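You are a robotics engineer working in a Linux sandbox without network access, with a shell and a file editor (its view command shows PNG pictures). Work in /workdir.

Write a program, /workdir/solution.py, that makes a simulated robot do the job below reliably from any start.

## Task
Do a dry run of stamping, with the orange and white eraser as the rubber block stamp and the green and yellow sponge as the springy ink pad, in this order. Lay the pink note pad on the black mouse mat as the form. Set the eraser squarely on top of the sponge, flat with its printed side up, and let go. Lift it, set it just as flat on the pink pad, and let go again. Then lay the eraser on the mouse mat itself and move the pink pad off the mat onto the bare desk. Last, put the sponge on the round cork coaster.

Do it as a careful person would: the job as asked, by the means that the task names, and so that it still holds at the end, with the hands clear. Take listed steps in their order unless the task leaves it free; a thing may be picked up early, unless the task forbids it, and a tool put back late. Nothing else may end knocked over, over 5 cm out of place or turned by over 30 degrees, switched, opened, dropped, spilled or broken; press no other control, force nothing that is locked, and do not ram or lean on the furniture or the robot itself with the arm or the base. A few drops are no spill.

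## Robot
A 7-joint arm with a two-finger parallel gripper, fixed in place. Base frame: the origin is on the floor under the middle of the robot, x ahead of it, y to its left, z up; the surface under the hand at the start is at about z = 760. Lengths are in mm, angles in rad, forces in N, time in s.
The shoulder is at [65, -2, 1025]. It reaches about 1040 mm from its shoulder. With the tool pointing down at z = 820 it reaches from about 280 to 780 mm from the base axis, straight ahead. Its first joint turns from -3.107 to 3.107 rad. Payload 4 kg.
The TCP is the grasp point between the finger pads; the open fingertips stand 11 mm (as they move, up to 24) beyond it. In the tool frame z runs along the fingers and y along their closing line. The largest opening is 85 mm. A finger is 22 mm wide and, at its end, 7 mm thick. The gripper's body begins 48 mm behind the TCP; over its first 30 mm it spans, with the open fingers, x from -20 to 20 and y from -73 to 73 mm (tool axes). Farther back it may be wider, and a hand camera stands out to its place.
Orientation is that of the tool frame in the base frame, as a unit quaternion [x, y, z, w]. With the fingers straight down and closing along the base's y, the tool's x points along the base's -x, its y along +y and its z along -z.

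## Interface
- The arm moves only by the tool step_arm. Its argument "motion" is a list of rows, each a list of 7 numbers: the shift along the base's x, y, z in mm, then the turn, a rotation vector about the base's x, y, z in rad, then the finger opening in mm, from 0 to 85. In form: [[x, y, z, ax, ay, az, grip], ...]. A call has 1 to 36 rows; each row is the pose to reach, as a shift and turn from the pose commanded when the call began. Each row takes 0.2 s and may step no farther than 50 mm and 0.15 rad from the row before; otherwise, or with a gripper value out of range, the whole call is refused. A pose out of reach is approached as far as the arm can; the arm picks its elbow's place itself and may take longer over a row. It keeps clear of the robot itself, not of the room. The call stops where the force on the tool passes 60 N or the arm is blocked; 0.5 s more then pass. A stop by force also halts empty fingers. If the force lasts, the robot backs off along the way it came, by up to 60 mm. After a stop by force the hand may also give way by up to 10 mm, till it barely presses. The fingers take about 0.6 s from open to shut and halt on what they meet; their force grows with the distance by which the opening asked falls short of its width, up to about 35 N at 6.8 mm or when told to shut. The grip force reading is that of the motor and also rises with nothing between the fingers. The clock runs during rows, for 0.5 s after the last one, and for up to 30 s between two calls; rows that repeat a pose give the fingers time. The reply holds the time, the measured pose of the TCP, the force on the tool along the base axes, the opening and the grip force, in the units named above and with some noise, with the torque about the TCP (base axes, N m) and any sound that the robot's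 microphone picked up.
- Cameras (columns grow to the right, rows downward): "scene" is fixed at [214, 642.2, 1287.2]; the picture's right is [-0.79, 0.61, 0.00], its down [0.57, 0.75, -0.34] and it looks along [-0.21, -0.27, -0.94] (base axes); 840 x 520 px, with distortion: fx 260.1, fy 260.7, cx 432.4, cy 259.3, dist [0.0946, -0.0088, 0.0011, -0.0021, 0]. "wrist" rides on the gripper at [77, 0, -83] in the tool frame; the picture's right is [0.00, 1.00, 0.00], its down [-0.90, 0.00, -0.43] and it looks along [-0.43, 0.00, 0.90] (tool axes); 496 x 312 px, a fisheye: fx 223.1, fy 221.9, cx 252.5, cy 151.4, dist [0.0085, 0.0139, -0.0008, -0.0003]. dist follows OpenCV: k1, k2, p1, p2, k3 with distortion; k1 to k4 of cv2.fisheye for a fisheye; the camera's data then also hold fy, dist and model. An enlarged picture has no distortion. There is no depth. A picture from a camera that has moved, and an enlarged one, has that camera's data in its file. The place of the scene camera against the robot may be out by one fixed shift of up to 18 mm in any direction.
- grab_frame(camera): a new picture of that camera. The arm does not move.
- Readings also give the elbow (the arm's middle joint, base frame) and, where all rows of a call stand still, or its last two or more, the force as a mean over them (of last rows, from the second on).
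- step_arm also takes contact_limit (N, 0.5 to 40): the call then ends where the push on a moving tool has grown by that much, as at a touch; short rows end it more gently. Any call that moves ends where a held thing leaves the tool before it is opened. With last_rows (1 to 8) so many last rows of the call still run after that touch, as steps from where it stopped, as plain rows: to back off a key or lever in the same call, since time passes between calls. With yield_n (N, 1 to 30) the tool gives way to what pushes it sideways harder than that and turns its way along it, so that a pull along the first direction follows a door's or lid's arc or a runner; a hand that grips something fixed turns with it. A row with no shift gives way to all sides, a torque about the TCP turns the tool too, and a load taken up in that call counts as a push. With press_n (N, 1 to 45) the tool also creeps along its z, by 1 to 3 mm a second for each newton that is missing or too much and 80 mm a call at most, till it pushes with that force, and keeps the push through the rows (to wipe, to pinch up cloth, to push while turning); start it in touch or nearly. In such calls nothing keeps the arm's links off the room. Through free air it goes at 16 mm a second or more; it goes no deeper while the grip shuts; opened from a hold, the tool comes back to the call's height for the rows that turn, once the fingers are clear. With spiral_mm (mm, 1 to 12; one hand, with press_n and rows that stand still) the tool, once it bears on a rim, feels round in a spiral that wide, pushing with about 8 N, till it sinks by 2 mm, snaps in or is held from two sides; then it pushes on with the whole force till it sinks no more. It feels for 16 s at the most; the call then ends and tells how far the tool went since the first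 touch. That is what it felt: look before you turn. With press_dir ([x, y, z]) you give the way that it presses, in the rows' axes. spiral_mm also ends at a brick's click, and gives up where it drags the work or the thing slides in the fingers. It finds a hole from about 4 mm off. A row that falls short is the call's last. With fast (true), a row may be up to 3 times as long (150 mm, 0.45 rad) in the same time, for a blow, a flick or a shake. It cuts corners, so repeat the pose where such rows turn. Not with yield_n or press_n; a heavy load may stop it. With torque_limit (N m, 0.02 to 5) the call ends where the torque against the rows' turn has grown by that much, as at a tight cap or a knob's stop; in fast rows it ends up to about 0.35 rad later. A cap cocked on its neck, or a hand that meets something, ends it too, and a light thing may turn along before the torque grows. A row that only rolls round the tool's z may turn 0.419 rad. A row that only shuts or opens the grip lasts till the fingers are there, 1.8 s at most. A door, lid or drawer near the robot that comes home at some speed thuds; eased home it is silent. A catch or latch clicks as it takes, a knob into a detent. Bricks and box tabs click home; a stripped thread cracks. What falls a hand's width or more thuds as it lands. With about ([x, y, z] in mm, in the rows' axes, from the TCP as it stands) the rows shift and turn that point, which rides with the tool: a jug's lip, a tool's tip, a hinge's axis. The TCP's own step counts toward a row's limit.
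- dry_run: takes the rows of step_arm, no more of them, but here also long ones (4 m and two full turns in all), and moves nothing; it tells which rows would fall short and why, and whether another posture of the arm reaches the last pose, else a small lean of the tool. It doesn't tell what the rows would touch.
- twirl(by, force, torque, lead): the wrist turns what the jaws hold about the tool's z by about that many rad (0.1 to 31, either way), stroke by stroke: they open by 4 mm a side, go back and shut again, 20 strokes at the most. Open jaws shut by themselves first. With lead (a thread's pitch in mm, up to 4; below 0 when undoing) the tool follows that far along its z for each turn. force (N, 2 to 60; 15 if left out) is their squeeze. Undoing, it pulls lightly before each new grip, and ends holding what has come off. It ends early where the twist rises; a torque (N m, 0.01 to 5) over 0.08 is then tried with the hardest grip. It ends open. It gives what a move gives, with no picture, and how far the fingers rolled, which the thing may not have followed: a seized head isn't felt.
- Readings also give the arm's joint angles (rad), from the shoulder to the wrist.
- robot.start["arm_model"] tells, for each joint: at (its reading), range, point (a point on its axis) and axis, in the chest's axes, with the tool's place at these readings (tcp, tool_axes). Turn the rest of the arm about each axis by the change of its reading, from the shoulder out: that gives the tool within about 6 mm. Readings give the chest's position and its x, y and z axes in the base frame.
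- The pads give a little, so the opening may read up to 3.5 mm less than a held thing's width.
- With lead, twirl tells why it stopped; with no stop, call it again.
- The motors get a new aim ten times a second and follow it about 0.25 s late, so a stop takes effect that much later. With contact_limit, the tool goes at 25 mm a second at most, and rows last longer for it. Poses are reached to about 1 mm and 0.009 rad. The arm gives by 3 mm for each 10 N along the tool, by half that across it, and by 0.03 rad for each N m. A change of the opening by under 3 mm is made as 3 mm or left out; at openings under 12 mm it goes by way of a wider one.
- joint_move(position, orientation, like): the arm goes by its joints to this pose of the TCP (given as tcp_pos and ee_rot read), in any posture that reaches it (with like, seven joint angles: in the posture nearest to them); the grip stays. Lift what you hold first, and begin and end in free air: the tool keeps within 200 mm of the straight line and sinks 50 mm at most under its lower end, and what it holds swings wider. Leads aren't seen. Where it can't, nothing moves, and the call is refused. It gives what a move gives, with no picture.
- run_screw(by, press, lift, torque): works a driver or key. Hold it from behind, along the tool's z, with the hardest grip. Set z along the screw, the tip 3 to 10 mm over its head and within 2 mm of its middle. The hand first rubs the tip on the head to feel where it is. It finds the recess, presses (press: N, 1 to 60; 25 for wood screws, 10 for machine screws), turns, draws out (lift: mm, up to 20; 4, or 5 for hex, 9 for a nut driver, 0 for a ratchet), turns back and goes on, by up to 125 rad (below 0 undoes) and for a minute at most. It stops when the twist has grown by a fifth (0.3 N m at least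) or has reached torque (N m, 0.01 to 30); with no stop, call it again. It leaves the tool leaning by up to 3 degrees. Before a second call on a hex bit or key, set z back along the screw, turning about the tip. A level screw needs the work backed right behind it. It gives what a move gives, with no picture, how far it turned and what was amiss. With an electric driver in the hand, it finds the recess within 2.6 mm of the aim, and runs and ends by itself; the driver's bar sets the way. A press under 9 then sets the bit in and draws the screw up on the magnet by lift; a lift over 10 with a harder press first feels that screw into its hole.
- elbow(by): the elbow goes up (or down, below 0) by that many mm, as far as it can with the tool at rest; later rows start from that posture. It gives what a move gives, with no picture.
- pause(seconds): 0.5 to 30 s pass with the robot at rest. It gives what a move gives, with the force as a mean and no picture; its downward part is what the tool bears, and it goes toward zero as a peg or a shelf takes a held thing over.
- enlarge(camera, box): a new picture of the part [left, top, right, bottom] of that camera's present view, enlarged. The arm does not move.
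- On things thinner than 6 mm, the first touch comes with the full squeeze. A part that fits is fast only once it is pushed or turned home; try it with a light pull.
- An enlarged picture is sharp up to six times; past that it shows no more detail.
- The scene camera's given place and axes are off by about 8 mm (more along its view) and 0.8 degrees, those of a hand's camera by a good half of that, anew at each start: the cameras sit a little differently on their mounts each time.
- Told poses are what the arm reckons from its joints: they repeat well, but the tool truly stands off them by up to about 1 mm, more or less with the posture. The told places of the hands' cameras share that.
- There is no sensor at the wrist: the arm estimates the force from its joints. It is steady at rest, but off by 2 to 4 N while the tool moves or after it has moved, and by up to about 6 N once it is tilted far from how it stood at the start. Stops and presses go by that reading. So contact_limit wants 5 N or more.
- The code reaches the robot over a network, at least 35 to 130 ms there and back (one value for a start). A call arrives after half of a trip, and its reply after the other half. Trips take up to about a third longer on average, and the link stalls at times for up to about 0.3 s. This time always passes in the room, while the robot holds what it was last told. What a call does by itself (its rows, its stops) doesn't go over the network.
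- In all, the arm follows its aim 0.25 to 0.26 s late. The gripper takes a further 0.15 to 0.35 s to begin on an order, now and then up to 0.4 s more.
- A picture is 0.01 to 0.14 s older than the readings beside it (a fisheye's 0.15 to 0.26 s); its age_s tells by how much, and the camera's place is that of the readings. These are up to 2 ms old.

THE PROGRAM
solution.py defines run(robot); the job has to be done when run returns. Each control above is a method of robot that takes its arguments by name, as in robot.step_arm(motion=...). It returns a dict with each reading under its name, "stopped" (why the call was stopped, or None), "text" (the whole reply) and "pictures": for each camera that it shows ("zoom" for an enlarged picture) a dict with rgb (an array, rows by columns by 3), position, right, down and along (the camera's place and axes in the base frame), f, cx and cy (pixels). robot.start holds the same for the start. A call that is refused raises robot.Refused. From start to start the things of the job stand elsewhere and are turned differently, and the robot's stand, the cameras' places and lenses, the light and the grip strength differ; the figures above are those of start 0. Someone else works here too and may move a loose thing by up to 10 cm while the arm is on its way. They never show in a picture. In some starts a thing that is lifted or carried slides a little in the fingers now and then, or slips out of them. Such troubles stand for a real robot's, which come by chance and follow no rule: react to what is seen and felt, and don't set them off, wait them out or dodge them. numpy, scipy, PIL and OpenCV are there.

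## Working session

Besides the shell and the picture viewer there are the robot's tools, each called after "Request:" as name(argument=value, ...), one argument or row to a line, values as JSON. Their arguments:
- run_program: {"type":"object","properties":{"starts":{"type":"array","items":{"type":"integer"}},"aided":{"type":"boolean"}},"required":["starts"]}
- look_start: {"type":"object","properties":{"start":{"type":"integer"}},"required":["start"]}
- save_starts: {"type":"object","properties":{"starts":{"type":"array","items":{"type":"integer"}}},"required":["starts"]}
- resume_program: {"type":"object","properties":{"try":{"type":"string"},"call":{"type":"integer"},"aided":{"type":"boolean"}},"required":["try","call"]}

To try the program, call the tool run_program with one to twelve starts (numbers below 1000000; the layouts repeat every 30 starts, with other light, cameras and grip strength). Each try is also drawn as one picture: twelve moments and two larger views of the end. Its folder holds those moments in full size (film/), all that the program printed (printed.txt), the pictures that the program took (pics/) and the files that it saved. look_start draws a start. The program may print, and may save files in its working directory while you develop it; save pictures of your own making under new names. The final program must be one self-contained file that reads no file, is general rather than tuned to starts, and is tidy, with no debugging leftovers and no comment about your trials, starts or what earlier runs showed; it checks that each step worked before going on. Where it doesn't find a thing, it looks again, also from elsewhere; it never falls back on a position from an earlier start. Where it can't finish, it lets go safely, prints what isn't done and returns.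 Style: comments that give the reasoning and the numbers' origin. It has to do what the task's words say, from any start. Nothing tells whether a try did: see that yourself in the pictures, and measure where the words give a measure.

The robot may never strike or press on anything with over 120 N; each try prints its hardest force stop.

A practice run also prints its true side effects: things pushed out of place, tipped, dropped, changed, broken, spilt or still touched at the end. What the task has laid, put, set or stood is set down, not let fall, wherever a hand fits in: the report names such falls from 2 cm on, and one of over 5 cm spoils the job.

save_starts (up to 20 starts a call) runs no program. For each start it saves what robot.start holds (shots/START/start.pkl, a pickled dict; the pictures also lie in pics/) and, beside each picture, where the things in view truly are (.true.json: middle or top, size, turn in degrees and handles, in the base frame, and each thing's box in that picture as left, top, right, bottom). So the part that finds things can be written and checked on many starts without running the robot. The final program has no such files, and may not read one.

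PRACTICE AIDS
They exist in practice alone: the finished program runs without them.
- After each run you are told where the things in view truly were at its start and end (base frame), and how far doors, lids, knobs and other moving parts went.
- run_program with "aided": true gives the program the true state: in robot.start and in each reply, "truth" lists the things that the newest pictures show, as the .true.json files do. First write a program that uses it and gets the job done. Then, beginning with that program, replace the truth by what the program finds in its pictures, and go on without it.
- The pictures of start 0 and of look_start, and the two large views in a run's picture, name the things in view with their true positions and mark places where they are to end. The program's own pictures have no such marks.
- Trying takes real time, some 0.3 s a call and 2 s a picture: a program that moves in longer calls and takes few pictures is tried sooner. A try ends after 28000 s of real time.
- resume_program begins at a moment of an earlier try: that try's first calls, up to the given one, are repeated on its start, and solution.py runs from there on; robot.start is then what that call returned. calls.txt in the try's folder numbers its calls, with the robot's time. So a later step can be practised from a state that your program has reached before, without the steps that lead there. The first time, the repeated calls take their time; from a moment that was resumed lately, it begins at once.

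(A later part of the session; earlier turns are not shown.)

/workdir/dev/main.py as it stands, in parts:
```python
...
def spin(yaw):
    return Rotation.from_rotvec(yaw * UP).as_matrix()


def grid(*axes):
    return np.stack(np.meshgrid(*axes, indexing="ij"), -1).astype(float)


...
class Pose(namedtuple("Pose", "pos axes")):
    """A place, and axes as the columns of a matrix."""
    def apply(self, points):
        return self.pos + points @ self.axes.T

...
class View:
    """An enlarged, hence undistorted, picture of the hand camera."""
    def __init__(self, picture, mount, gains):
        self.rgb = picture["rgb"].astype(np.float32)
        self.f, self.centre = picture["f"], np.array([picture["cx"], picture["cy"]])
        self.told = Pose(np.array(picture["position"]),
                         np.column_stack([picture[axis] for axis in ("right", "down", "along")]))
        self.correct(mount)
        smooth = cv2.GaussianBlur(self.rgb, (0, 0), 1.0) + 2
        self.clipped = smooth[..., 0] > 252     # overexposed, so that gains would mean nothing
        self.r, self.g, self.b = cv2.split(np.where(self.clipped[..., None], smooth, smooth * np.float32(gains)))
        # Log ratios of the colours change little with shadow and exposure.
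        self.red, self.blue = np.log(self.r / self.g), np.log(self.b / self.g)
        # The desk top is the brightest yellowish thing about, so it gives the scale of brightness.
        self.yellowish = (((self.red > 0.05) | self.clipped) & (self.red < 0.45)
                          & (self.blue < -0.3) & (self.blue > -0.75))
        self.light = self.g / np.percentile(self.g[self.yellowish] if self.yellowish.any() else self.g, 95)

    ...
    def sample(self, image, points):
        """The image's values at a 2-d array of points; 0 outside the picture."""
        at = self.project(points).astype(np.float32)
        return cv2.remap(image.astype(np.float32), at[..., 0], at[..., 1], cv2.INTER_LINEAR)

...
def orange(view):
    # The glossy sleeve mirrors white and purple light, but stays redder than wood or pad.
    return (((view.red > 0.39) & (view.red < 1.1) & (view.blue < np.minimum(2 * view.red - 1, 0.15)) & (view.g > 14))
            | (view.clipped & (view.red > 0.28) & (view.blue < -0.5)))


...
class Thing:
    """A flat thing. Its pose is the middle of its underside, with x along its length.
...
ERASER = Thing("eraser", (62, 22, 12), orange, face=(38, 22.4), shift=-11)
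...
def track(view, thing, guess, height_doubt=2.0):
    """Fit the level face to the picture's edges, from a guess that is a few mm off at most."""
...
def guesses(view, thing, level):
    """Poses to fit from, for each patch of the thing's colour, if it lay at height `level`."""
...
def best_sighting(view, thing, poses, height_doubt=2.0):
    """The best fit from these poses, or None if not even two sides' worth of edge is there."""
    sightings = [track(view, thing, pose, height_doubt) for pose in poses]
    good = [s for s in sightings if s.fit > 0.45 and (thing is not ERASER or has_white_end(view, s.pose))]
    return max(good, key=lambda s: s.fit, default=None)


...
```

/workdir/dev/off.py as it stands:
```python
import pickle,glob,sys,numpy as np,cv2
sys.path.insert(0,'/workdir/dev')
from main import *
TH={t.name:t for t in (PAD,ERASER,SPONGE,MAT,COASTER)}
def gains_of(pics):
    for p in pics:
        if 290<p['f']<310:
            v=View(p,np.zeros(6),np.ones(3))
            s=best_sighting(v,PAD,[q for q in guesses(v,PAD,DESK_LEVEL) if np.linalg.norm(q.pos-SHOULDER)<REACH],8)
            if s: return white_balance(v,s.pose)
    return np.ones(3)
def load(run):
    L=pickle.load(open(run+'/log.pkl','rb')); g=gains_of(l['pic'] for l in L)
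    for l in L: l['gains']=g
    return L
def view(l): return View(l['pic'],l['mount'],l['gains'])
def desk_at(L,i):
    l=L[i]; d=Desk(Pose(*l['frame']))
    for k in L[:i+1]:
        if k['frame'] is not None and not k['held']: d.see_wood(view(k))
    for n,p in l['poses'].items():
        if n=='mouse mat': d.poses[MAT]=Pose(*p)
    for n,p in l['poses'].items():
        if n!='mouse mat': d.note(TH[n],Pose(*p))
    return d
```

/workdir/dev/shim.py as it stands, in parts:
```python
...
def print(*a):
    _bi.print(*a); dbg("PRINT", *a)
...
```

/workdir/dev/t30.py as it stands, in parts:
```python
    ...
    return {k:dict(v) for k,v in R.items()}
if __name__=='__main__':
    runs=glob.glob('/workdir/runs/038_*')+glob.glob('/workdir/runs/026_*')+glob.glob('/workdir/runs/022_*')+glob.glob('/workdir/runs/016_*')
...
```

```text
truly, parts that move: space key slides from 0 (shut) to 4 (open) mm: -0 at the start, -0 to -0 on the way, -0 at the end; second alt key slides from 0 (shut) to 4 (open) mm: -0 at the start, -0 to -0 on the way, -0 at the end; n key slides from 0 (shut) to 4 (open) mm: -0 at the start, -0 to -0 on the way, -0 at the end; b key slides from 0 (shut) to 4 (open) mm: -0 at the start, -0 to -0 on the way, -0 at the end; m key slides from 0 (shut) to 4 (open) mm: -0 at the start, -0 to -0 on the way, -0 at the end; v key slides from 0 (shut) to 4 (open) mm: -0 at the start, -0 to -0 on the way, -0 at the end; comma key slides from 0 (shut) to 4 (open) mm: -0 at the start, -0 to -0 on the way, -0 at the end; c key slides from 0 (shut) to 4 (open) mm: -0 at the start, -0 to -0 on the way, -0 at the end
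Done.

start 207: the program ran to its end; ended at 257 s after 130 calls; force stops 0; side effects: none; picture: runs/041_start207/film.png
truly, at the start (base frame, mm): sticky notes middle [350.0, 421.0, 765.0], turned -45.0 degrees; mouse mat middle [611.0, 339.0, 761.0], turned -46.0 degrees; eraser middle [287.0, 479.0, 766.0], turned 66.0 degrees; sponge middle [700.0, 346.0, 779.0]; plywood desk top [601.0, 530.0, 760.0], turned -45.0 degrees; coaster middle [144.0, 861.0, 763.0], turned 39.0 degrees; number pad enter key middle [440.0, 436.0, 786.0], slid to -0.0 (shut 0.0, open 4.0); number pad dot key middle [420.0, 443.0, 785.0], slid to -0.0 (shut 0.0, open 4.0); back thumb button middle [506.0, 382.0, 784.0], slid to -0.0 (shut 0.0, open 1.0); number pad zero key middle [400.0, 463.0, 785.0], slid to -0.0 (shut 0.0, open 4.0); number pad three key middle [433.0, 456.0, 786.0], slid to -0.0 (shut 0.0, open 4.0); forward thumb button middle [517.0, 394.0, 784.0], slid to -0.0 (shut 0.0, open 1.0); number pad two key middle [420.0, 470.0, 786.0], slid to -0.0 (shut 0.0, open 4.0); computer mouse middle [533.0, 364.0, 783.0], turned -45.0 degrees; number pad six key middle [447.0, 470.0, 787.0], slid to -0.0 (shut 0.0, open 4.0); number pad plus key middle [467.0, 463.0, 788.0], slid to -0.0 (shut 0.0, open 4.0)
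truly, at the end (base frame, mm): sticky notes middle [353.0, 419.0, 765.0], turned -45.0 degrees; mouse mat middle [611.0, 339.0, 761.0], turned -46.0 degrees; eraser middle [631.0, 309.0, 769.0], turned 135.0 degrees; sponge middle [149.0, 862.0, 782.0]; plywood desk top [601.0, 530.0, 760.0], turned -45.0 degrees; coaster middle [144.0, 861.0, 763.0], turned 39.0 degrees; right mouse button middle [565.0, 380.0, 789.0], slid to -0.0 (shut 0.0, open 1.0); scroll wheel middle [554.0, 390.0, 786.0], turned to -0.0 degrees (shut 0.0, open 360.0); computer mouse middle [533.0, 364.0, 783.0], turned -45.0 degrees; left mouse button middle [542.0, 400.0, 789.0], slid to -0.0 (shut 0.0, open 1.0); back thumb button middle [506.0, 382.0, 784.0], slid to -0.0 (shut 0.0, open 1.0); forward thumb button middle [517.0, 394.0, 784.0], slid to -0.0 (shut 0.0, open 1.0); number pad enter key middle [440.0, 436.0, 786.0], slid to -0.0 (shut 0.0, open 4.0); number pad plus key middle [467.0, 463.0, 788.0], slid to -0.0 (shut 0.0, open 4.0); number pad minus key middle [487.0, 484.0, 790.0], slid to -0.0 (shut 0.0, open 4.0); lock key middle [504.0, 501.0, 791.0], slid to -0.0 (shut 0.0, open 4.0)
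truly, parts that move: number pad enter key slides from 0 (shut) to 4 (open) mm: -0 at the start, -0 to -0 on the way, -0 at the end; number pad dot key slides from 0 (shut) to 4 (open) mm: -0 at the start, -0 to -0 on the way, -0 at the end; back thumb button slides from 0 (shut) to 1 (open) mm: -0 at the start, -0 to -0 on the way, -0 at the end; number pad zero key slides from 0 (shut) to 4 (open) mm: -0 at the start, -0 to -0 on the way, -0 at the end; number pad three key slides from 0 (shut) to 4 (open) mm: -0 at the start, -0 to -0 on the way, -0 at the end; forward thumb button slides from 0 (shut) to 1 (open) mm: -0 at the start, -0 to -0 on the way, -0 at the end; number pad two key slides from 0 (shut) to 4 (open) mm: -0 at the start, -0 to -0 on the way, -0 at the end; number pad six key slides from 0 (shut) to 4 (open) mm: -0 at the start, -0 to -0 on the way, -0 at the end
Done.

start 208: the program ran to its end; ended at 265 s after 133 calls; force stops 0; side effects: none; picture: runs/041_start208/film.png
truly, at the start (base frame, mm): sticky notes middle [315.0, 385.0, 765.0], turned -45.0 degrees; mouse mat middle [575.0, 304.0, 761.0], turned -46.0 degrees; eraser middle [99.0, 577.0, 766.0], turned 86.0 degrees; sponge middle [665.0, 311.0, 779.0]; plywood desk top [565.0, 495.0, 760.0], turned -45.0 degrees; coaster middle [16.0, 725.0, 763.0], turned 156.0 degrees; computer mouse middle [497.0, 329.0, 783.0], turned -45.0 degrees; right mouse button middle [529.0, 345.0, 789.0], slid to -0.0 (shut 0.0, open 1.0); headset middle [819.0, 84.0, 1258.0], turned -45.0 degrees; computer glass door middle [799.0, 260.0, 996.0], turned to 0.0 degrees (shut 0.0, open 48.0); scroll wheel middle [518.0, 355.0, 786.0], turned to -0.0 degrees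 (shut 0.0, open 360.0); left mouse button middle [507.0, 364.0, 789.0], slid to -0.0 (shut 0.0, open 1.0); number pad enter key middle [405.0, 401.0, 786.0], slid to -0.0 (shut 0.0, open 4.0); number pad dot key middle [384.0, 408.0, 785.0], slid to -0.0 (shut 0.0, open 4.0); intake fan middle [831.0, 39.0, 865.0], turned to -0.0 degrees (shut 0.0, open 360.0); number pad three key middle [398.0, 421.0, 786.0], slid to -0.0 (shut 0.0, open 4.0)
truly, at the end (base frame, mm): sticky notes middle [320.0, 382.0, 765.0], turned -45.0 degrees; mouse mat middle [576.0, 304.0, 761.0], turned -46.0 degrees; eraser middle [597.0, 272.0, 769.0], turned 135.0 degrees; sponge middle [17.0, 722.0, 782.0]; plywood desk top [565.0, 495.0, 760.0], turned -45.0 degrees; coaster middle [16.0, 725.0, 763.0], turned 156.0 degrees; right mouse button middle [529.0, 345.0, 789.0], slid to -0.0 (shut 0.0, open 1.0); scroll wheel middle [518.0, 355.0, 786.0], turned to -0.0 degrees (shut 0.0, open 360.0); computer mouse middle [498.0, 329.0, 783.0], turned -45.0 degrees; left mouse button middle [507.0, 364.0, 789.0], slid to -0.0 (shut 0.0, open 1.0); forward thumb button middle [481.0, 359.0, 784.0], slid to -0.0 (shut 0.0, open 1.0); number pad enter key middle [405.0, 401.0, 786.0], slid to -0.0 (shut 0.0, open 4.0); number pad plus key middle [431.0, 428.0, 788.0], slid to -0.0 (shut 0.0, open 4.0); number pad minus key middle [451.0, 449.0, 790.0], slid to -0.0 (shut 0.0, open 4.0); lock key middle [468.0, 466.0, 791.0], slid to -0.0 (shut 0.0, open 4.0); monitor power button middle [671.0, 482.0, 945.0], slid to -0.0 (shut 0.0, open 2.0)
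truly, parts that move: right mouse button slides from 0 (shut) to 1 (open) mm: -0 at the start, -0 to -0 on the way, -0 at the end; computer glass door turns from 0 (shut) to 48 (open) degrees: 0 at the start, 0 to 0 on the way, 0 at the end; scroll wheel turns from 0 (shut) to 360 (open) degrees: -0 at the start, -0 to -0 on the way, -0 at the end; left mouse button slides from 0 (shut) to 1 (open) mm: -0 at the start, -0 to -0 on the way, -0 at the end; number pad enter key slides from 0 (shut) to 4 (open) mm: -0 at the start, -0 to -0 on the way, -0 at the end; number pad dot key slides from 0 (shut) to 4 (open) mm: -0 at the start, -0 to -0 on the way, -0 at the end; intake fan turns from 0 (shut) to 360 (open) degrees: -0 at the start, -0 to -0 on the way, -0 at the end; number pad three key slides from 0 (shut) to 4 (open) mm: -0 at the start, -0 to -0 on the way, -0 at the end
Done.

start 209: the program ran to its end; ended at 303 s after 160 calls; force stops 0; side effects: none; picture: runs/041_start209/film.png
truly, at the start (base frame, mm): sticky notes middle [314.0, 456.0, 765.0], turned -45.0 degrees; mouse mat middle [575.0, 374.0, 761.0], turned -46.0 degrees; eraser middle [178.0, 563.0, 766.0], turned -39.0 degrees; sponge middle [665.0, 382.0, 779.0]; plywood desk top [565.0, 566.0, 760.0], turned -45.0 degrees; coaster middle [78.0, 873.0, 763.0], turned 44.0 degrees; second ctrl key middle [294.0, 567.0, 785.0], slid to -0.0 (shut 0.0, open 4.0); menu key middle [277.0, 583.0, 785.0], slid to -0.0 (shut 0.0, open 4.0); left key middle [313.0, 548.0, 785.0], slid to -0.0 (shut 0.0, open 4.0); fn key middle [260.0, 600.0, 785.0], slid to -0.0 (shut 0.0, open 4.0); down key middle [327.0, 535.0, 785.0], slid to -0.0 (shut 0.0, open 4.0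); second alt key middle [243.0, 617.0, 785.0], slid to -0.0 (shut 0.0, open 4.0); right key middle [340.0, 522.0, 785.0], slid to -0.0 (shut 0.0, open 4.0); second shift key middle [297.0, 590.0, 786.0], slid to -0.0 (shut 0.0, open 4.0); slash key middle [272.0, 615.0, 786.0], slid to -0.0 (shut 0.0, open 4.0); up key middle [340.0, 549.0, 786.0], slid to -0.0 (shut 0.0, open 4.0)
truly, at the end (base frame, mm): sticky notes middle [318.0, 454.0, 765.0], turned -45.0 degrees; mouse mat middle [576.0, 374.0, 761.0], turned -46.0 degrees; eraser middle [600.0, 344.0, 769.0], turned -45.0 degrees; sponge middle [82.0, 872.0, 782.0]; plywood desk top [565.0, 566.0, 760.0], turned -45.0 degrees; coaster middle [78.0, 873.0, 763.0], turned 44.0 degrees; right mouse button middle [529.0, 415.0, 789.0], slid to -0.0 (shut 0.0, open 1.0); scroll wheel middle [518.0, 425.0, 786.0], turned to -0.0 degrees (shut 0.0, open 360.0); computer mouse middle [498.0, 400.0, 783.0], turned -45.0 degrees; left mouse button middle [507.0, 435.0, 789.0], slid to -0.0 (shut 0.0, open 1.0); forward thumb button middle [481.0, 429.0, 784.0], slid to -0.0 (shut 0.0, open 1.0); number pad enter key middle [405.0, 472.0, 786.0], slid to -0.0 (shut 0.0, open 4.0); number pad plus key middle [431.0, 499.0, 788.0], slid to -0.0 (shut 0.0, open 4.0); number pad minus key middle [451.0, 519.0, 790.0], slid to -0.0 (shut 0.0, open 4.0); lock key middle [468.0, 537.0, 791.0], slid to -0.0 (shut 0.0, open 4.0); computer glass door middle [799.0, 331.0, 996.0], turned to 0.0 degrees (shut 0.0, open 48.0)
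truly, parts that move: second ctrl key slides from 0 (shut) to 4 (open) mm: -0 at the start, -0 to -0 on the way, -0 at the end; menu key slides from 0 (shut) to 4 (open) mm: -0 at the start, -0 to -0 on the way, -0 at the end; left key slides from 0 (shut) to 4 (open) mm: -0 at the start, -0 to -0 on the way, -0 at the end; fn key slides from 0 (shut) to 4 (open) mm: -0 at the start, -0 to -0 on the way, -0 at the end; down key slides from 0 (shut) to 4 (open) mm: -0 at the start, -0 to -0 on the way, -0 at the end; second alt key slides from 0 (shut) to 4 (open) mm: -0 at the start, -0 to -0 on the way, -0 at the end; right key slides from 0 (shut) to 4 (open) mm: -0 at the start, -0 to -0 on the way, -0 at the end; second shift key slides from 0 (shut) to 4 (open) mm: -0 at the start, -0 to -0 on the way, -0 at the end
Mishap: stopped in row 17: the held thing left the tool; the commanded pose is now the measured one
Mishap: the eraser does not sit in the fingers as it should
Done.

start 210: the program ran to its end; ended at 260 s after 131 calls; force stops 0; side effects: none; picture: runs/041_start210/film.png
truly, at the start (base frame, mm): sticky notes middle [315.0, 385.0, 765.0], turned -45.0 degrees; mouse mat middle [575.0, 304.0, 761.0], turned -46.0 degrees; eraser middle [244.0, 437.0, 766.0], turned -136.0 degrees; sponge middle [665.0, 311.0, 779.0]; plywood desk top [565.0, 495.0, 760.0], turned -45.0 degrees; coaster middle [127.0, 839.0, 763.0], turned 56.0 degrees; computer mouse middle [497.0, 329.0, 783.0], turned -45.0 degrees; right mouse button middle [529.0, 345.0, 789.0], slid to -0.0 (shut 0.0, open 1.0); left mouse button middle [507.0, 364.0, 789.0], slid to -0.0 (shut 0.0, open 1.0); scroll wheel middle [518.0, 355.0, 786.0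], turned to -0.0 degrees (shut 0.0, open 360.0); number pad enter key middle [405.0, 401.0, 786.0], slid to -0.0 (shut 0.0, open 4.0); number pad dot key middle [384.0, 408.0, 785.0], slid to -0.0 (shut 0.0, open 4.0); number pad three key middle [398.0, 421.0, 786.0], slid to -0.0 (shut 0.0, open 4.0); number pad plus key middle [431.0, 428.0, 788.0], slid to -0.0 (shut 0.0, open 4.0); number pad zero key middle [364.0, 428.0, 785.0], slid to -0.0 (shut 0.0, open 4.0); number pad six key middle [411.0, 435.0, 787.0], slid to -0.0 (shut 0.0, open 4.0)
truly, at the end (base frame, mm): sticky notes middle [320.0, 385.0, 765.0], turned -45.0 degrees; mouse mat middle [576.0, 304.0, 761.0], turned -46.0 degrees; eraser middle [603.0, 269.0, 769.0], turned -45.0 degrees; sponge middle [133.0, 840.0, 782.0]; plywood desk top [565.0, 495.0, 760.0], turned -45.0 degrees; coaster middle [127.0, 838.0, 763.0], turned 56.0 degrees; right mouse button middle [529.0, 345.0, 789.0], slid to -0.0 (shut 0.0, open 1.0); scroll wheel middle [518.0, 355.0, 786.0], turned to -0.0 degrees (shut 0.0, open 360.0); computer mouse middle [498.0, 329.0, 783.0], turned -45.0 degrees; left mouse button middle [507.0, 364.0, 789.0], slid to -0.0 (shut 0.0, open 1.0); forward thumb button middle [481.0, 359.0, 784.0], slid to -0.0 (shut 0.0, open 1.0); number pad enter key middle [405.0, 401.0, 786.0], slid to -0.0 (shut 0.0, open 4.0); number pad plus key middle [431.0, 428.0, 788.0], slid to -0.0 (shut 0.0, open 4.0); number pad minus key middle [451.0, 449.0, 790.0], slid to -0.0 (shut 0.0, open 4.0); computer glass door middle [799.0, 260.0, 996.0], turned to 0.0 degrees (shut 0.0, open 48.0); lock key middle [468.0, 466.0, 791.0], slid to -0.0 (shut 0.0, open 4.0)
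truly, parts that move: right mouse button slides from 0 (shut) to 1 (open) mm: -0 at the start, -0 to -0 on the way, -0 at the end; left mouse button slides from 0 (shut) to 1 (open) mm: -0 at the start, -0 to -0 on the way, -0 at the end; scroll wheel turns from 0 (shut) to 360 (open) degrees: -0 at the start, -0 to -0 on the way, -0 at the end; number pad enter key slides from 0 (shut) to 4 (open) mm: -0 at the start, -0 to -0 on the way, -0 at the end; number pad dot key slides from 0 (shut) to 4 (open) mm: -0 at the start, -0 to -0 on the way, -0 at the end; number pad three key slides from 0 (shut) to 4 (open) mm: -0 at the start, -0 to -0 on the way, -0 at the end; number pad plus key slides from 0 (shut) to 4 (open) mm: -0 at the start, -0 to -0 on the way, -0 at the end; number pad zero key slides from 0 (shut) to 4 (open) mm: -0 at the start, -0 to -0 on the way, -0 at the end
Done.

start 211: the program ran to its end; ended at 314 s after 165 calls; force stops 0; side effects: none; picture: runs/041_start211/film.png
truly, at the start (base frame, mm): sticky notes middle [211.0, 400.0, 765.0], turned 38.0 degrees; mouse mat middle [540.0, 268.0, 761.0], turned -46.0 degrees; eraser middle [134.0, 472.0, 766.0], turned 163.0 degrees; sponge middle [629.0, 276.0, 779.0]; plywood desk top [530.0, 460.0, 760.0], turned -45.0 degrees; coaster middle [194.0, 852.0, 763.0], turned 82.0 degrees; alt key middle [106.0, 611.0, 785.0], slid to -0.0 (shut 0.0, open 4.0); sys key middle [89.0, 627.0, 785.0], slid to -0.0 (shut 0.0, open 4.0); space key middle [157.0, 560.0, 785.0], slid to -0.0 (shut 0.0, open 4.0); ctrl key middle [72.0, 644.0, 785.0], slid to -0.0 (shut 0.0, open 4.0); x key middle [128.0, 616.0, 786.0], slid to -0.0 (shut 0.0, open 4.0); c key middle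 [142.0, 602.0, 786.0], slid to -0.0 (shut 0.0, open 4.0); z key middle [114.0, 629.0, 786.0], slid to -0.0 (shut 0.0, open 4.0); v key middle [155.0, 589.0, 786.0], slid to -0.0 (shut 0.0, open 4.0); b key middle [169.0, 576.0, 786.0], slid to -0.0 (shut 0.0, open 4.0); shift key middle [92.0, 651.0, 786.0], slid to -0.0 (shut 0.0, open 4.0)
truly, at the end (base frame, mm): sticky notes middle [285.0, 351.0, 765.0], turned 45.0 degrees; mouse mat middle [540.0, 268.0, 761.0], turned -46.0 degrees; eraser middle [551.0, 256.0, 769.0], turned -45.0 degrees; sponge middle [195.0, 855.0, 782.0]; plywood desk top [530.0, 460.0, 760.0], turned -45.0 degrees; coaster middle [194.0, 852.0, 763.0], turned 82.0 degrees; right mouse button middle [494.0, 309.0, 789.0], slid to -0.0 (shut 0.0, open 1.0); scroll wheel middle [483.0, 319.0, 786.0], turned to -0.0 degrees (shut 0.0, open 360.0); computer mouse middle [462.0, 294.0, 783.0], turned -45.0 degrees; left mouse button middle [471.0, 329.0, 789.0], slid to -0.0 (shut 0.0, open 1.0); number pad plus key middle [396.0, 393.0, 788.0], slid to -0.0 (shut 0.0, open 4.0); number pad enter key middle [369.0, 366.0, 786.0], slid to -0.0 (shut 0.0, open 4.0); number pad minus key middle [416.0, 413.0, 790.0], slid to -0.0 (shut 0.0, open 4.0); lock key middle [433.0, 430.0, 791.0], slid to -0.0 (shut 0.0, open 4.0); number pad six key middle [376.0, 399.0, 787.0], slid to -0.0 (shut 0.0, open 4.0); number pad three key middle [363.0, 386.0, 786.0], slid to -0.0 (shut 0.0, open 4.0)
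truly, parts that move: alt key slides from 0 (shut) to 4 (open) mm: -0 at the start, -0 to -0 on the way, -0 at the end; sys key slides from 0 (shut) to 4 (open) mm: -0 at the start, -0 to -0 on the way, -0 at the end; space key slides from 0 (shut) to 4 (open) mm: -0 at the start, -0 to -0 on the way, -0 at the end; ctrl key slides from 0 (shut) to 4 (open) mm: -0 at the start, -0 to -0 on the way, -0 at the end; x key slides from 0 (shut) to 4 (open) mm: -0 at the start, -0 to -0 on the way, -0 at the end; c key slides from 0 (shut) to 4 (open) mm: -0 at the start, -0 to -0 on the way, -0 at the end; z key slides from 0 (shut) to 4 (open) mm: -0 at the start, -0 to -0 on the way, -0 at the end; v key slides from 0 (shut) to 4 (open) mm: -0 at the start, -0 to -0 on the way, -0 at the end
Mishap: stopped in row 8: the held thing left the tool; the commanded pose is now the measured one
Mishap: stopped in row 19: the held thing left the tool; the commanded pose is now the measured one
Done.
```

```bash
cd /workdir; cat dev/tiles.py; ls runs/041_start205/pics | grep -c zoom.png; python3 dev/tiles.py runs/041_start205 14 38 6 200
```

```text
"""python3 dev/tiles.py RUNDIR lo hi [cols size] -> dev/v.png"""
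import sys, glob, cv2, numpy as np
d,lo,hi=sys.argv[1],float(sys.argv[2]),float(sys.argv[3]); cols=int(sys.argv[4]) if len(sys.argv)>4 else 4; S=int(sys.argv[5]) if len(sys.argv)>5 else 300
t=[(l.split()[0],float(l.split()[1])) for l in open(d+'/calls.txt') if 'enlarge' in l]
out=[]
for (n,ti),p in zip(t,sorted(glob.glob(d+'/pics/*zoom.png'))):
    if lo<=ti<=hi:
        im=cv2.imread(p); sc=S/max(im.shape[:2]); im=cv2.resize(im,None,fx=sc,fy=sc,interpolation=cv2.INTER_AREA)
        c=np.zeros((S,S,3),np.uint8); c[:im.shape[0],:im.shape[1]]=im[:S,:S]
        cv2.putText(c,f"#{n} {ti:.0f}s",(3,14),0,0.45,(255,255,0),1); out.append(c)
out+=[np.zeros((S,S,3),np.uint8)]*(-len(out)%cols)
cv2.imwrite('dev/v.png',np.vstack([np.hstack(out[i:i+cols]) for i in range(0,len(out),cols)]))
64
```

View /workdir/dev/v.png

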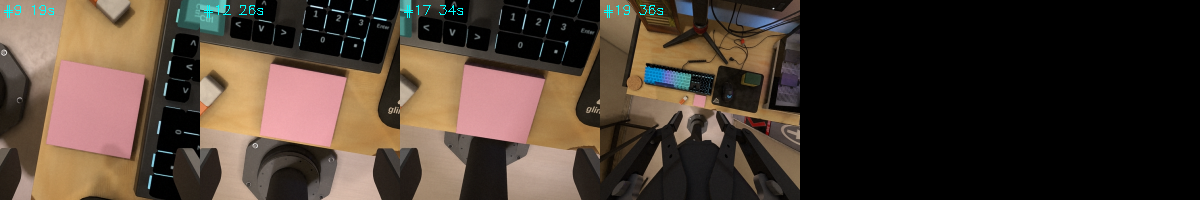

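```bash
cd /workdir; python3 dev/tiles.py runs/041_start205 80 205 7 190
```

```text
(no output)
```

View /workdir/dev/v.png

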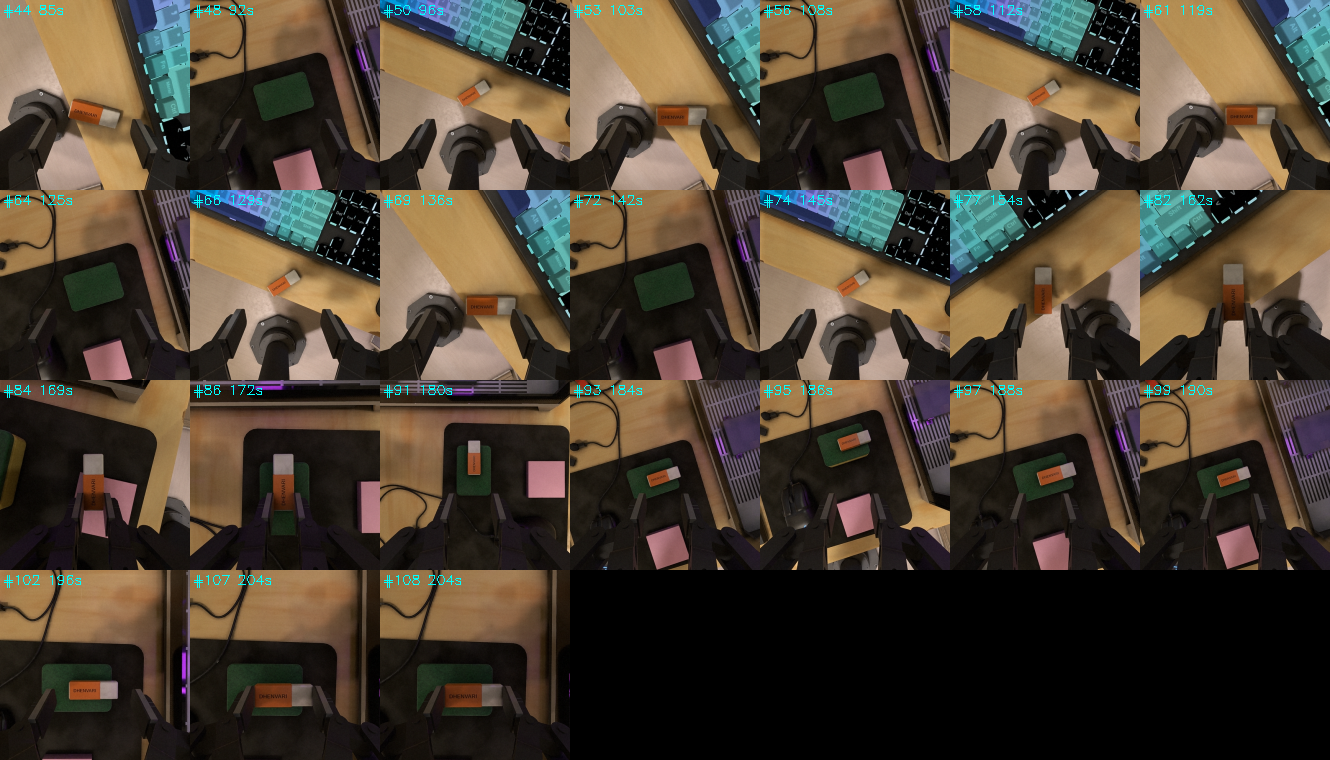

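```bash
cd /workdir; cat > dev/t33.py <<'E'
import sys,json; sys.path.insert(0,'/workdir/dev')
from off import *
def raw(run):
    for f in sorted(glob.glob(run+'/pics/*zoom.png')):
        j=json.load(open(f[:-4]+'.json')); j['rgb']=cv2.imread(f)[...,::-1]; j['file']=f
        yield j
run=sys.argv[1]; want=[int(a) for a in sys.argv[2:]]
g=gains_of(raw(run)); print('gains',g.round(3))
ns=[int(l.split()[0]) for l in open(run+'/calls.txt') if 'enlarge' in l]
top=[];bot=[]
for n,p in zip(ns,raw(run)):
    if n not in want: continue
    v=View(p,np.zeros(6),g); m=orange(v)
    im=np.ascontiguousarray(p['rgb'][...,::-1]); o=im.copy(); o[m]=(255,0,255)
    top.append(cv2.resize(im,(300,300))); bot.append(cv2.resize(o,(300,300)))
    w=(v.blue<-0.3)&(v.red>0.1)&(v.g>15)
    print(n,'wood-ish red pct',np.percentile(v.red[w],[10,50,75,90,99]).round(2))
    for lo,hi in ((20,45),(45,70),(70,100),(100,255)):
        k=w&(v.g>lo)&(v.g<=hi)
        if k.sum()>200: print('    g',lo,hi,k.sum(),'red',np.percentile(v.red[k],[25,50,75]).round(2),'blue',np.percentile(v.blue[k],[25,50,75]).round(2))
    s=best_sighting(v,ERASER,guesses(v,ERASER,760),0); print('   ',s and (s.pose.pos.round(1),round(s.fit,2)))
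    if s:
        patch=s.pose.apply(grid(np.linspace(-15,15,12),np.linspace(-9,9,7),[0])[:,:,0]+ERASER.middle)
        print('    sleeve',[np.percentile(v.sample(a,patch),[10,50,90]).round(2) for a in (v.red,v.blue,v.g)])
cv2.imwrite('dev/v.png',np.vstack([np.hstack(top),np.hstack(bot)]))
E
python3 dev/t33.py runs/041_start205 50 53 69 77
```

```text
gains [0.956 1.    1.005]
50 wood-ish red pct [0.17 0.19 0.21 0.24 0.63]
    g 20 45 3405 red [0.15 0.17 0.2 ] blue [-0.4  -0.35 -0.32]
    g 45 70 4906 red [0.19 0.2  0.22] blue [-0.49 -0.41 -0.32]
    g 70 100 7683 red [0.21 0.23 0.27] blue [-0.59 -0.52 -0.48]
    g 100 255 55025 red [0.18 0.19 0.2 ] blue [-0.51 -0.49 -0.46]
    (array([237.9, 475. , 760. ]), np.float64(1.0))
    sleeve [array([0.61, 0.63, 0.66]), array([-0.88, -0.79, -0.73]), array([80.23, 91.87, 95.06])]
53 wood-ish red pct [0.17 0.19 0.21 0.24 0.72]
    g 20 45 7619 red [0.16 0.19 0.23] blue [-0.45 -0.37 -0.33]
    g 45 70 9713 red [0.21 0.26 0.68] blue [-1.01 -0.57 -0.49]
    g 70 100 8082 red [0.21 0.23 0.24] blue [-0.56 -0.51 -0.47]
    g 100 255 76837 red [0.18 0.19 0.2 ] blue [-0.51 -0.48 -0.45]
    (array([262.3, 477.7, 760. ]), np.float64(1.0))
    sleeve [array([0.68, 0.71, 0.73]), array([-1.27, -1.12, -0.86]), array([50.55, 56.25, 64.18])]
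69 wood-ish red pct [0.17 0.19 0.21 0.24 0.72]
    g 20 45 8326 red [0.15 0.19 0.22] blue [-0.45 -0.37 -0.33]
    g 45 70 10068 red [0.21 0.26 0.68] blue [-1.01 -0.57 -0.49]
    g 70 100 7630 red [0.21 0.22 0.24] blue [-0.55 -0.51 -0.47]
    g 100 255 75871 red [0.18 0.19 0.2 ] blue [-0.51 -0.48 -0.46]
    (array([262.5, 477.8, 760. ]), np.float64(0.98))
    sleeve [array([0.68, 0.71, 0.73]), array([-1.23, -1.1 , -0.92]), array([50.34, 55.14, 61.13])]
77 wood-ish red pct [0.18 0.21 0.24 0.26 0.71]
    g 20 45 8392 red [0.18 0.22 0.27] blue [-0.64 -0.51 -0.37]
    g 45 70 13626 red [0.21 0.26 0.28] blue [-0.66 -0.6  -0.48]
    g 70 100 23118 red [0.22 0.24 0.25] blue [-0.58 -0.53 -0.5 ]
    g 100 255 53054 red [0.19 0.2  0.21] blue [-0.51 -0.5  -0.48]
    (array([236.6, 480. , 760. ]), np.float64(0.98))
    sleeve [array([0.65, 0.69, 0.74]), array([-1.44, -1.04, -0.75]), array([46.17, 48.57, 61.82])]
```

View /workdir/dev/v.png

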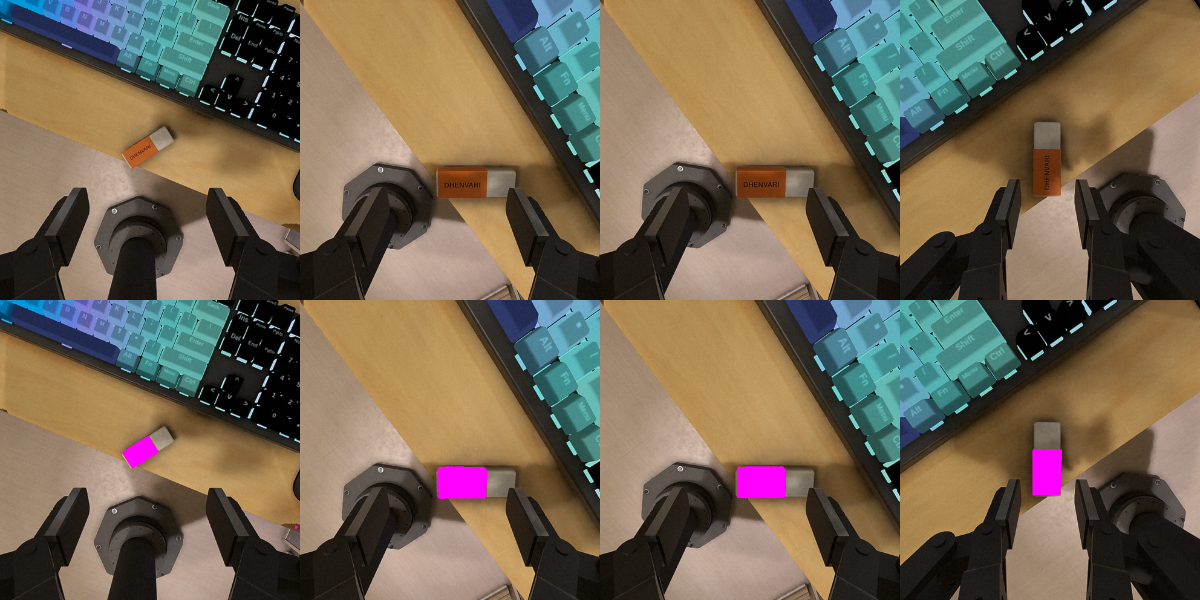

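```bash
cd /workdir
cat > dev/t34.py <<'E'
import sys,json; sys.path.insert(0,'/workdir/dev')
from off import *
def raw(run):
    for f in sorted(glob.glob(run+'/pics/*zoom.png')):
        j=json.load(open(f[:-4]+'.json')); j['rgb']=cv2.imread(f)[...,::-1]; j['file']=f
        yield j
for run in sys.argv[1:]:
    g=gains_of(raw(run)); print(run)
    ns=[(int(l.split()[0]),float(l.split()[1])) for l in open(run+'/calls.txt') if 'enlarge' in l]
    for (n,t),p in zip(ns,raw(run)):
        if t<40 or t>200: continue
        v=View(p,np.zeros(6),g)
        s=best_sighting(v,ERASER,[q for lev in (0,14,35) for q in guesses(v,ERASER,760+lev)],0)
        if s: print(f"#{n} {t:.0f}s",s.pose.pos.round(0),round(np.degrees(s.pose.yaw)),round(s.fit,2),end=' | ')
    print()
E
python3 dev/t34.py runs/041_start209 runs/041_start203; python3 dev/tiles.py runs/041_start209 100 190 7 190
```

```text
runs/041_start209
#25 44s [185. 558. 760.] -39 1.0 | #60 111s [179. 560. 760.] -38 0.59 | #65 119s [178. 558. 774.] -38 0.69 | #73 135s [181. 563. 760.] -38 1.0 | #76 142s [183. 564. 774.] -37 0.62 | #81 150s [186. 569. 795.] -36 0.61 | #83 157s [555. 306. 795.] -42 0.83 | #85 160s [660. 371. 795.] -44 0.67 | #90 168s [667. 382. 795.] -42 0.84 | #93 173s [665. 377. 774.] -44 0.61 | #102 186s [551. 290. 795.] -45 0.77 | #107 194s [548. 288. 774.] -44 1.0 | #109 196s [550. 287. 774.] -45 1.0 | 
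runs/041_start203
#25 44s [209. 546. 760.] -136 1.0 | #29 52s [219. 533. 760.] -135 0.88 | #45 86s [212. 545. 760.] -137 1.0 | #51 98s [210. 544. 760.] -137 1.0 | #54 105s [212. 544. 760.] -136 1.0 | #59 113s [212. 544. 774.] -137 0.98 | #61 120s [559. 285. 774.] 155 0.78 | #63 124s [656. 379. 774.] 135 0.73 | #68 131s [665. 381. 795.] 135 1.0 | #71 136s [664. 382. 795.] 135 0.83 | #76 144s [657. 379. 774.] 135 0.78 | #78 146s [644. 377. 795.] 136 0.62 | #80 150s [541. 278. 774.] 136 0.75 | #85 158s [545. 286. 774.] 135 1.0 | #87 160s [547. 285. 760.] 137 0.94 | #90 168s [546. 288. 774.] 135 1.0 | #95 176s [530. 308. 760.] 136 0.73 | #100 184s [599. 344. 760.] 135 1.0 | #103 192s [600. 340. 760.] 136 0.66 | #106 197s [598. 338. 774.] 135 0.98 | 
```

View /workdir/dev/v.png

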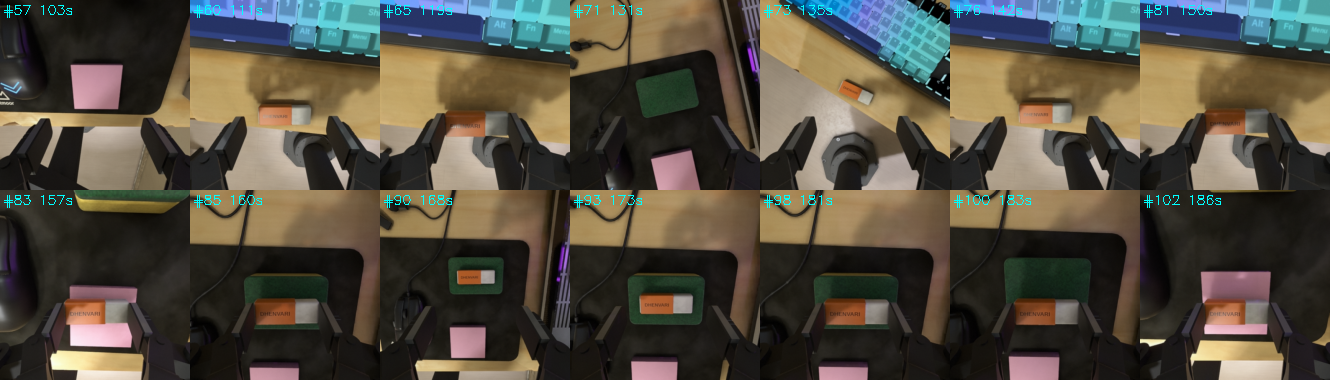

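```bash
cd /workdir
cat > dev/t35.py <<'E'
import sys,json; sys.path.insert(0,'/workdir/dev')
from off import *
from multiprocessing import Pool
def flip(p): return Pose(p.apply(np.array([-22.,0,0])), spin(p.yaw+np.pi))
def raw(run):
    for f in sorted(glob.glob(run+'/pics/*zoom.png')):
        j=json.load(open(f[:-4]+'.json')); j['rgb']=cv2.imread(f)[...,::-1]; j['file']=f
        yield j
def item(run,i,pic,mount,g,c,tol):
    v=View(pic,mount,g)
    ss=[track(v,ERASER,q,0) for q in guesses(v,ERASER,c[2]-6)]
    ss=[s for s in ss if s.fit>0.45]
    if not ss: return
    s=max(ss,key=lambda s:s.fit)
    d=[np.linalg.norm((p.pos-c)[:2]) for p in (s.pose,flip(s.pose))]
    if min(d)>tol: return
    true=s.pose if d[0]<d[1] else flip(s.pose)
    return dict(run=run,i=i,pic={k:pic[k] for k in ('rgb','f','cx','cy','position','right','down','along')},mount=mount,g=g,pose=tuple(true),old_ok=d[0]<d[1],fit=s.fit)
def one(run):
    out=[]
    try:
        if run.endswith('041_start205'):
            g=gains_of(raw(run))
            for i,p in enumerate(raw(run)):
                if 6<i<26: out.append(item(run,i,p,np.zeros(6),g,np.array([262,484,766.]),11))
        else:
            for i,l in enumerate(load(run)):
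                t=[t for t in l.get('truth') or [] if t['name']=='eraser']
                if t and l.get('frame') is not None and l.get('held')!='eraser':
                    out.append(item(run,i,l['pic'],l['mount'],l['gains'],np.array(t[0]['centre']),7))
    except Exception as e: print(run,repr(e)[:60])
    return [o for o in out if o]
if __name__=='__main__':
    runs=[r[:-8] for r in sorted(glob.glob('runs/0*/log.pkl')) if int(r[5:8])>=9]+['runs/041_start205']
    with Pool(6) as p: R=sum(p.map(one,runs),[])
    pickle.dump(R,open('dev/ends.pkl','wb'))
    print(len(runs),len(R),'old wrong:',[(r['run'][5:],r['i']) for r in R if not r['old_ok']])
E
nproc; time OMP_NUM_THREADS=1 python3 dev/t35.py
```

```text
2
71 1181 old wrong: [('010_start17', 43), ('011_start16', 35), ('011_start22', 36), ('013_start31', 11), ('013_start38', 26), ('013_start38', 29), ('013_start38', 32), ('013_start38', 35), ('026_start151', 22), ('039_start172', 39), ('041_start205', 17), ('041_start205', 20), ('041_start205', 23)]
real	1m7.713s
user	1m55.802s
sys	0m11.054s
```

```bash
cd /workdir; cat > dev/t36.py <<'E'
import sys; sys.path.insert(0,'/workdir/dev')
from off import *
def flip(p): return Pose(p.apply(np.array([-22.,0,0])), spin(p.yaw+np.pi))
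R=pickle.load(open('dev/ends.pkl','rb'))
END=Thing("white end",(62,22,12),None,face=(23,21.5),shift=19.5)
keep=END.normals[:,0]>=0
def feats(v,p):
    w=v.b*(v.red<0.22)*(v.blue>-0.3)
    inside=p.apply((END.middle+0.6*(END.rim-END.middle))[None])
    white=v.sample(w,inside).mean()
    ring=v.sample(w,p.apply((END.rim+6*END.normals)[keep][None])).mean()
    steps=np.arange(-2,2.1,0.5)
    lines=p.apply(END.rim[keep,None]+steps[:,None]*END.normals[keep,None])
    lg=v.sample(np.log(cv2.GaussianBlur(v.rgb,(0,0),1)+8),lines)
    c=np.linalg.norm(lg[:,-1]-lg[:,0],axis=1)
    ptp=np.linalg.norm(np.ptp(lg,axis=1),axis=1)
    return dict(white=white,ring=ring,c50=np.median(c),c25=np.percentile(c,25),p50=np.median(ptp),p25=np.percentile(ptp,25),cm=c.mean())
F=[]
for r in R:
    v=View(r['pic'],r['mount'],r['g']); p=Pose(*r['pose']); F.append((feats(v,p),feats(v,flip(p))))
pickle.dump([(r['run'][5:],r['i'],r['fit'],f) for r,f in zip(R,F)],open('dev/endf.pkl','wb'))
E
time python3 dev/t36.py; cat > dev/t37.py <<'E'
import pickle,numpy as np
F=pickle.load(open('dev/endf.pkl','rb'))
rules={'white':lambda f:f['white']+1,'w-ring':lambda f:np.exp((f['white']-f['ring'])/40)}
for k in ('c50','c25','p50','p25','cm'):
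    rules['w*'+k]=lambda f,k=k:(f['white']+1)*f[k]; rules[k]=lambda f,k=k:f[k]
for n,fn in rules.items():
    m=np.array([np.log((fn(a)+1e-3)/(fn(b)+1e-3)) for *_,(a,b) in F])
    print(f"{n:7s} wrong {np.sum(m<=0):3d} <1.5x {np.sum(m<0.4):3d}",[(F[i][0][:3]+F[i][0][9:],F[i][1],round(F[i][2],1)) for i in np.where(m<=0)[0]][:7] if n[0]=='w' else '', '205:',np.round(m[[i for i,f in enumerate(F) if f[0]=='041_start205']],1).min())
E
python3 dev/t37.py | sed 's/np.float64//g'
```

```text
white   wrong   8 <1.5x  20 [('01017', 43, (0.7)), ('01116', 35, (0.6)), ('01122', 36, (0.7)), ('01331', 11, (0.7)), ('026151', 22, (0.8)), ('041205', 17, (1.0)), ('041205', 20, (1.0))] 205: -0.1
w-ring  wrong   5 <1.5x   5 [('01017', 43, (0.7)), ('01116', 35, (0.6)), ('01122', 36, (0.7)), ('01331', 11, (0.7)), ('026151', 22, (0.8))] 205: 2.2
w*c50   wrong  12 <1.5x  13 [('01122', 36, (0.7)), ('01220', 31, (0.7)), ('01331', 10, (1.0)), ('01331', 11, (0.7)), ('01338', 26, (0.7)), ('01338', 29, (0.6)), ('01338', 32, (0.8))] 205: 1.2
c50     wrong  16 <1.5x  23  205: -0.1
w*c25   wrong  15 <1.5x  15 [('01116', 35, (0.6)), ('01122', 36, (0.7)), ('01220', 31, (0.7)), ('01331', 10, (1.0)), ('01331', 11, (0.7)), ('01338', 26, (0.7)), ('01338', 29, (0.6))] 205: 2.2
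c25     wrong  17 <1.5x  23  205: 0.9
w*p50   wrong  12 <1.5x  13 [('01122', 36, (0.7)), ('01220', 31, (0.7)), ('01331', 10, (1.0)), ('01331', 11, (0.7)), ('01338', 26, (0.7)), ('01338', 29, (0.6)), ('01338', 32, (0.8))] 205: 1.1
p50     wrong  13 <1.5x  23  205: -0.2
w*p25   wrong  15 <1.5x  15 [('01116', 35, (0.6)), ('01122', 36, (0.7)), ('01220', 31, (0.7)), ('01331', 10, (1.0)), ('01331', 11, (0.7)), ('01338', 26, (0.7)), ('01338', 29, (0.6))] 205: 2.0
p25     wrong  17 <1.5x  25  205: 0.7
w*cm    wrong   5 <1.5x   6 [('01122', 36, (0.7)), ('01331', 11, (0.7)), ('01344', 10, (0.7)), ('01444', 10, (0.6)), ('026151', 22, (0.8))] 205: 1.4
cm      wrong  13 <1.5x  42  205: -0.1
real	0m20.628s
user	0m17.804s
sys	0m2.981s
```

```bash
cd /workdir
cat > dev/t38.py <<'E'
import sys; sys.path.insert(0,'/workdir/dev')
from off import *
R=pickle.load(open('dev/ends.pkl','rb')); F=pickle.load(open('dev/endf.pkl','rb'))
d=np.array([(a['white']-a['ring'])-(b['white']-b['ring']) for *_,(a,b) in F])
out=[]
for i in np.argsort(d)[:8]:
    r=R[i]; v=View(r['pic'],r['mount'],r['g']); p=Pose(*r['pose'])
    pts=p.apply(grid(np.arange(-40,40,0.5),np.arange(-60,40,0.5),[12])[:,:,0][...,[1,0,2]])
    im=np.ascontiguousarray(v.sample(v.rgb,pts)[...,::-1].astype(np.uint8)); cv2.putText(im,f"{d[i]:.0f} {r['run'][5:8]}",(2,12),0,0.45,(255,255,0),1); out.append(im)
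    print(r['run'],r['i'],round(r['fit'],2),[{k:round(float(f[k])) for k in ('white','ring')} for f in F[i][3]])
cv2.imwrite('dev/v.png',np.vstack([np.hstack(out[:4]),np.hstack(out[4:])]))
E
python3 dev/t38.py
```

```text
runs/013_start31 11 0.69 [{'white': 0, 'ring': 0}, {'white': 24, 'ring': 0}]
runs/026_start151 22 0.75 [{'white': 8, 'ring': 5}, {'white': 26, 'ring': 2}]
runs/010_start17 43 0.66 [{'white': 29, 'ring': 35}, {'white': 42, 'ring': 38}]
runs/011_start22 36 0.72 [{'white': 9, 'ring': 10}, {'white': 25, 'ring': 22}]
runs/011_start16 35 0.59 [{'white': 15, 'ring': 15}, {'white': 34, 'ring': 31}]
runs/013_start38 29 0.61 [{'white': 20, 'ring': 0}, {'white': 0, 'ring': 0}]
runs/013_start38 26 0.67 [{'white': 21, 'ring': 0}, {'white': 0, 'ring': 0}]
runs/013_start38 35 0.69 [{'white': 24, 'ring': 0}, {'white': 0, 'ring': 0}]
```

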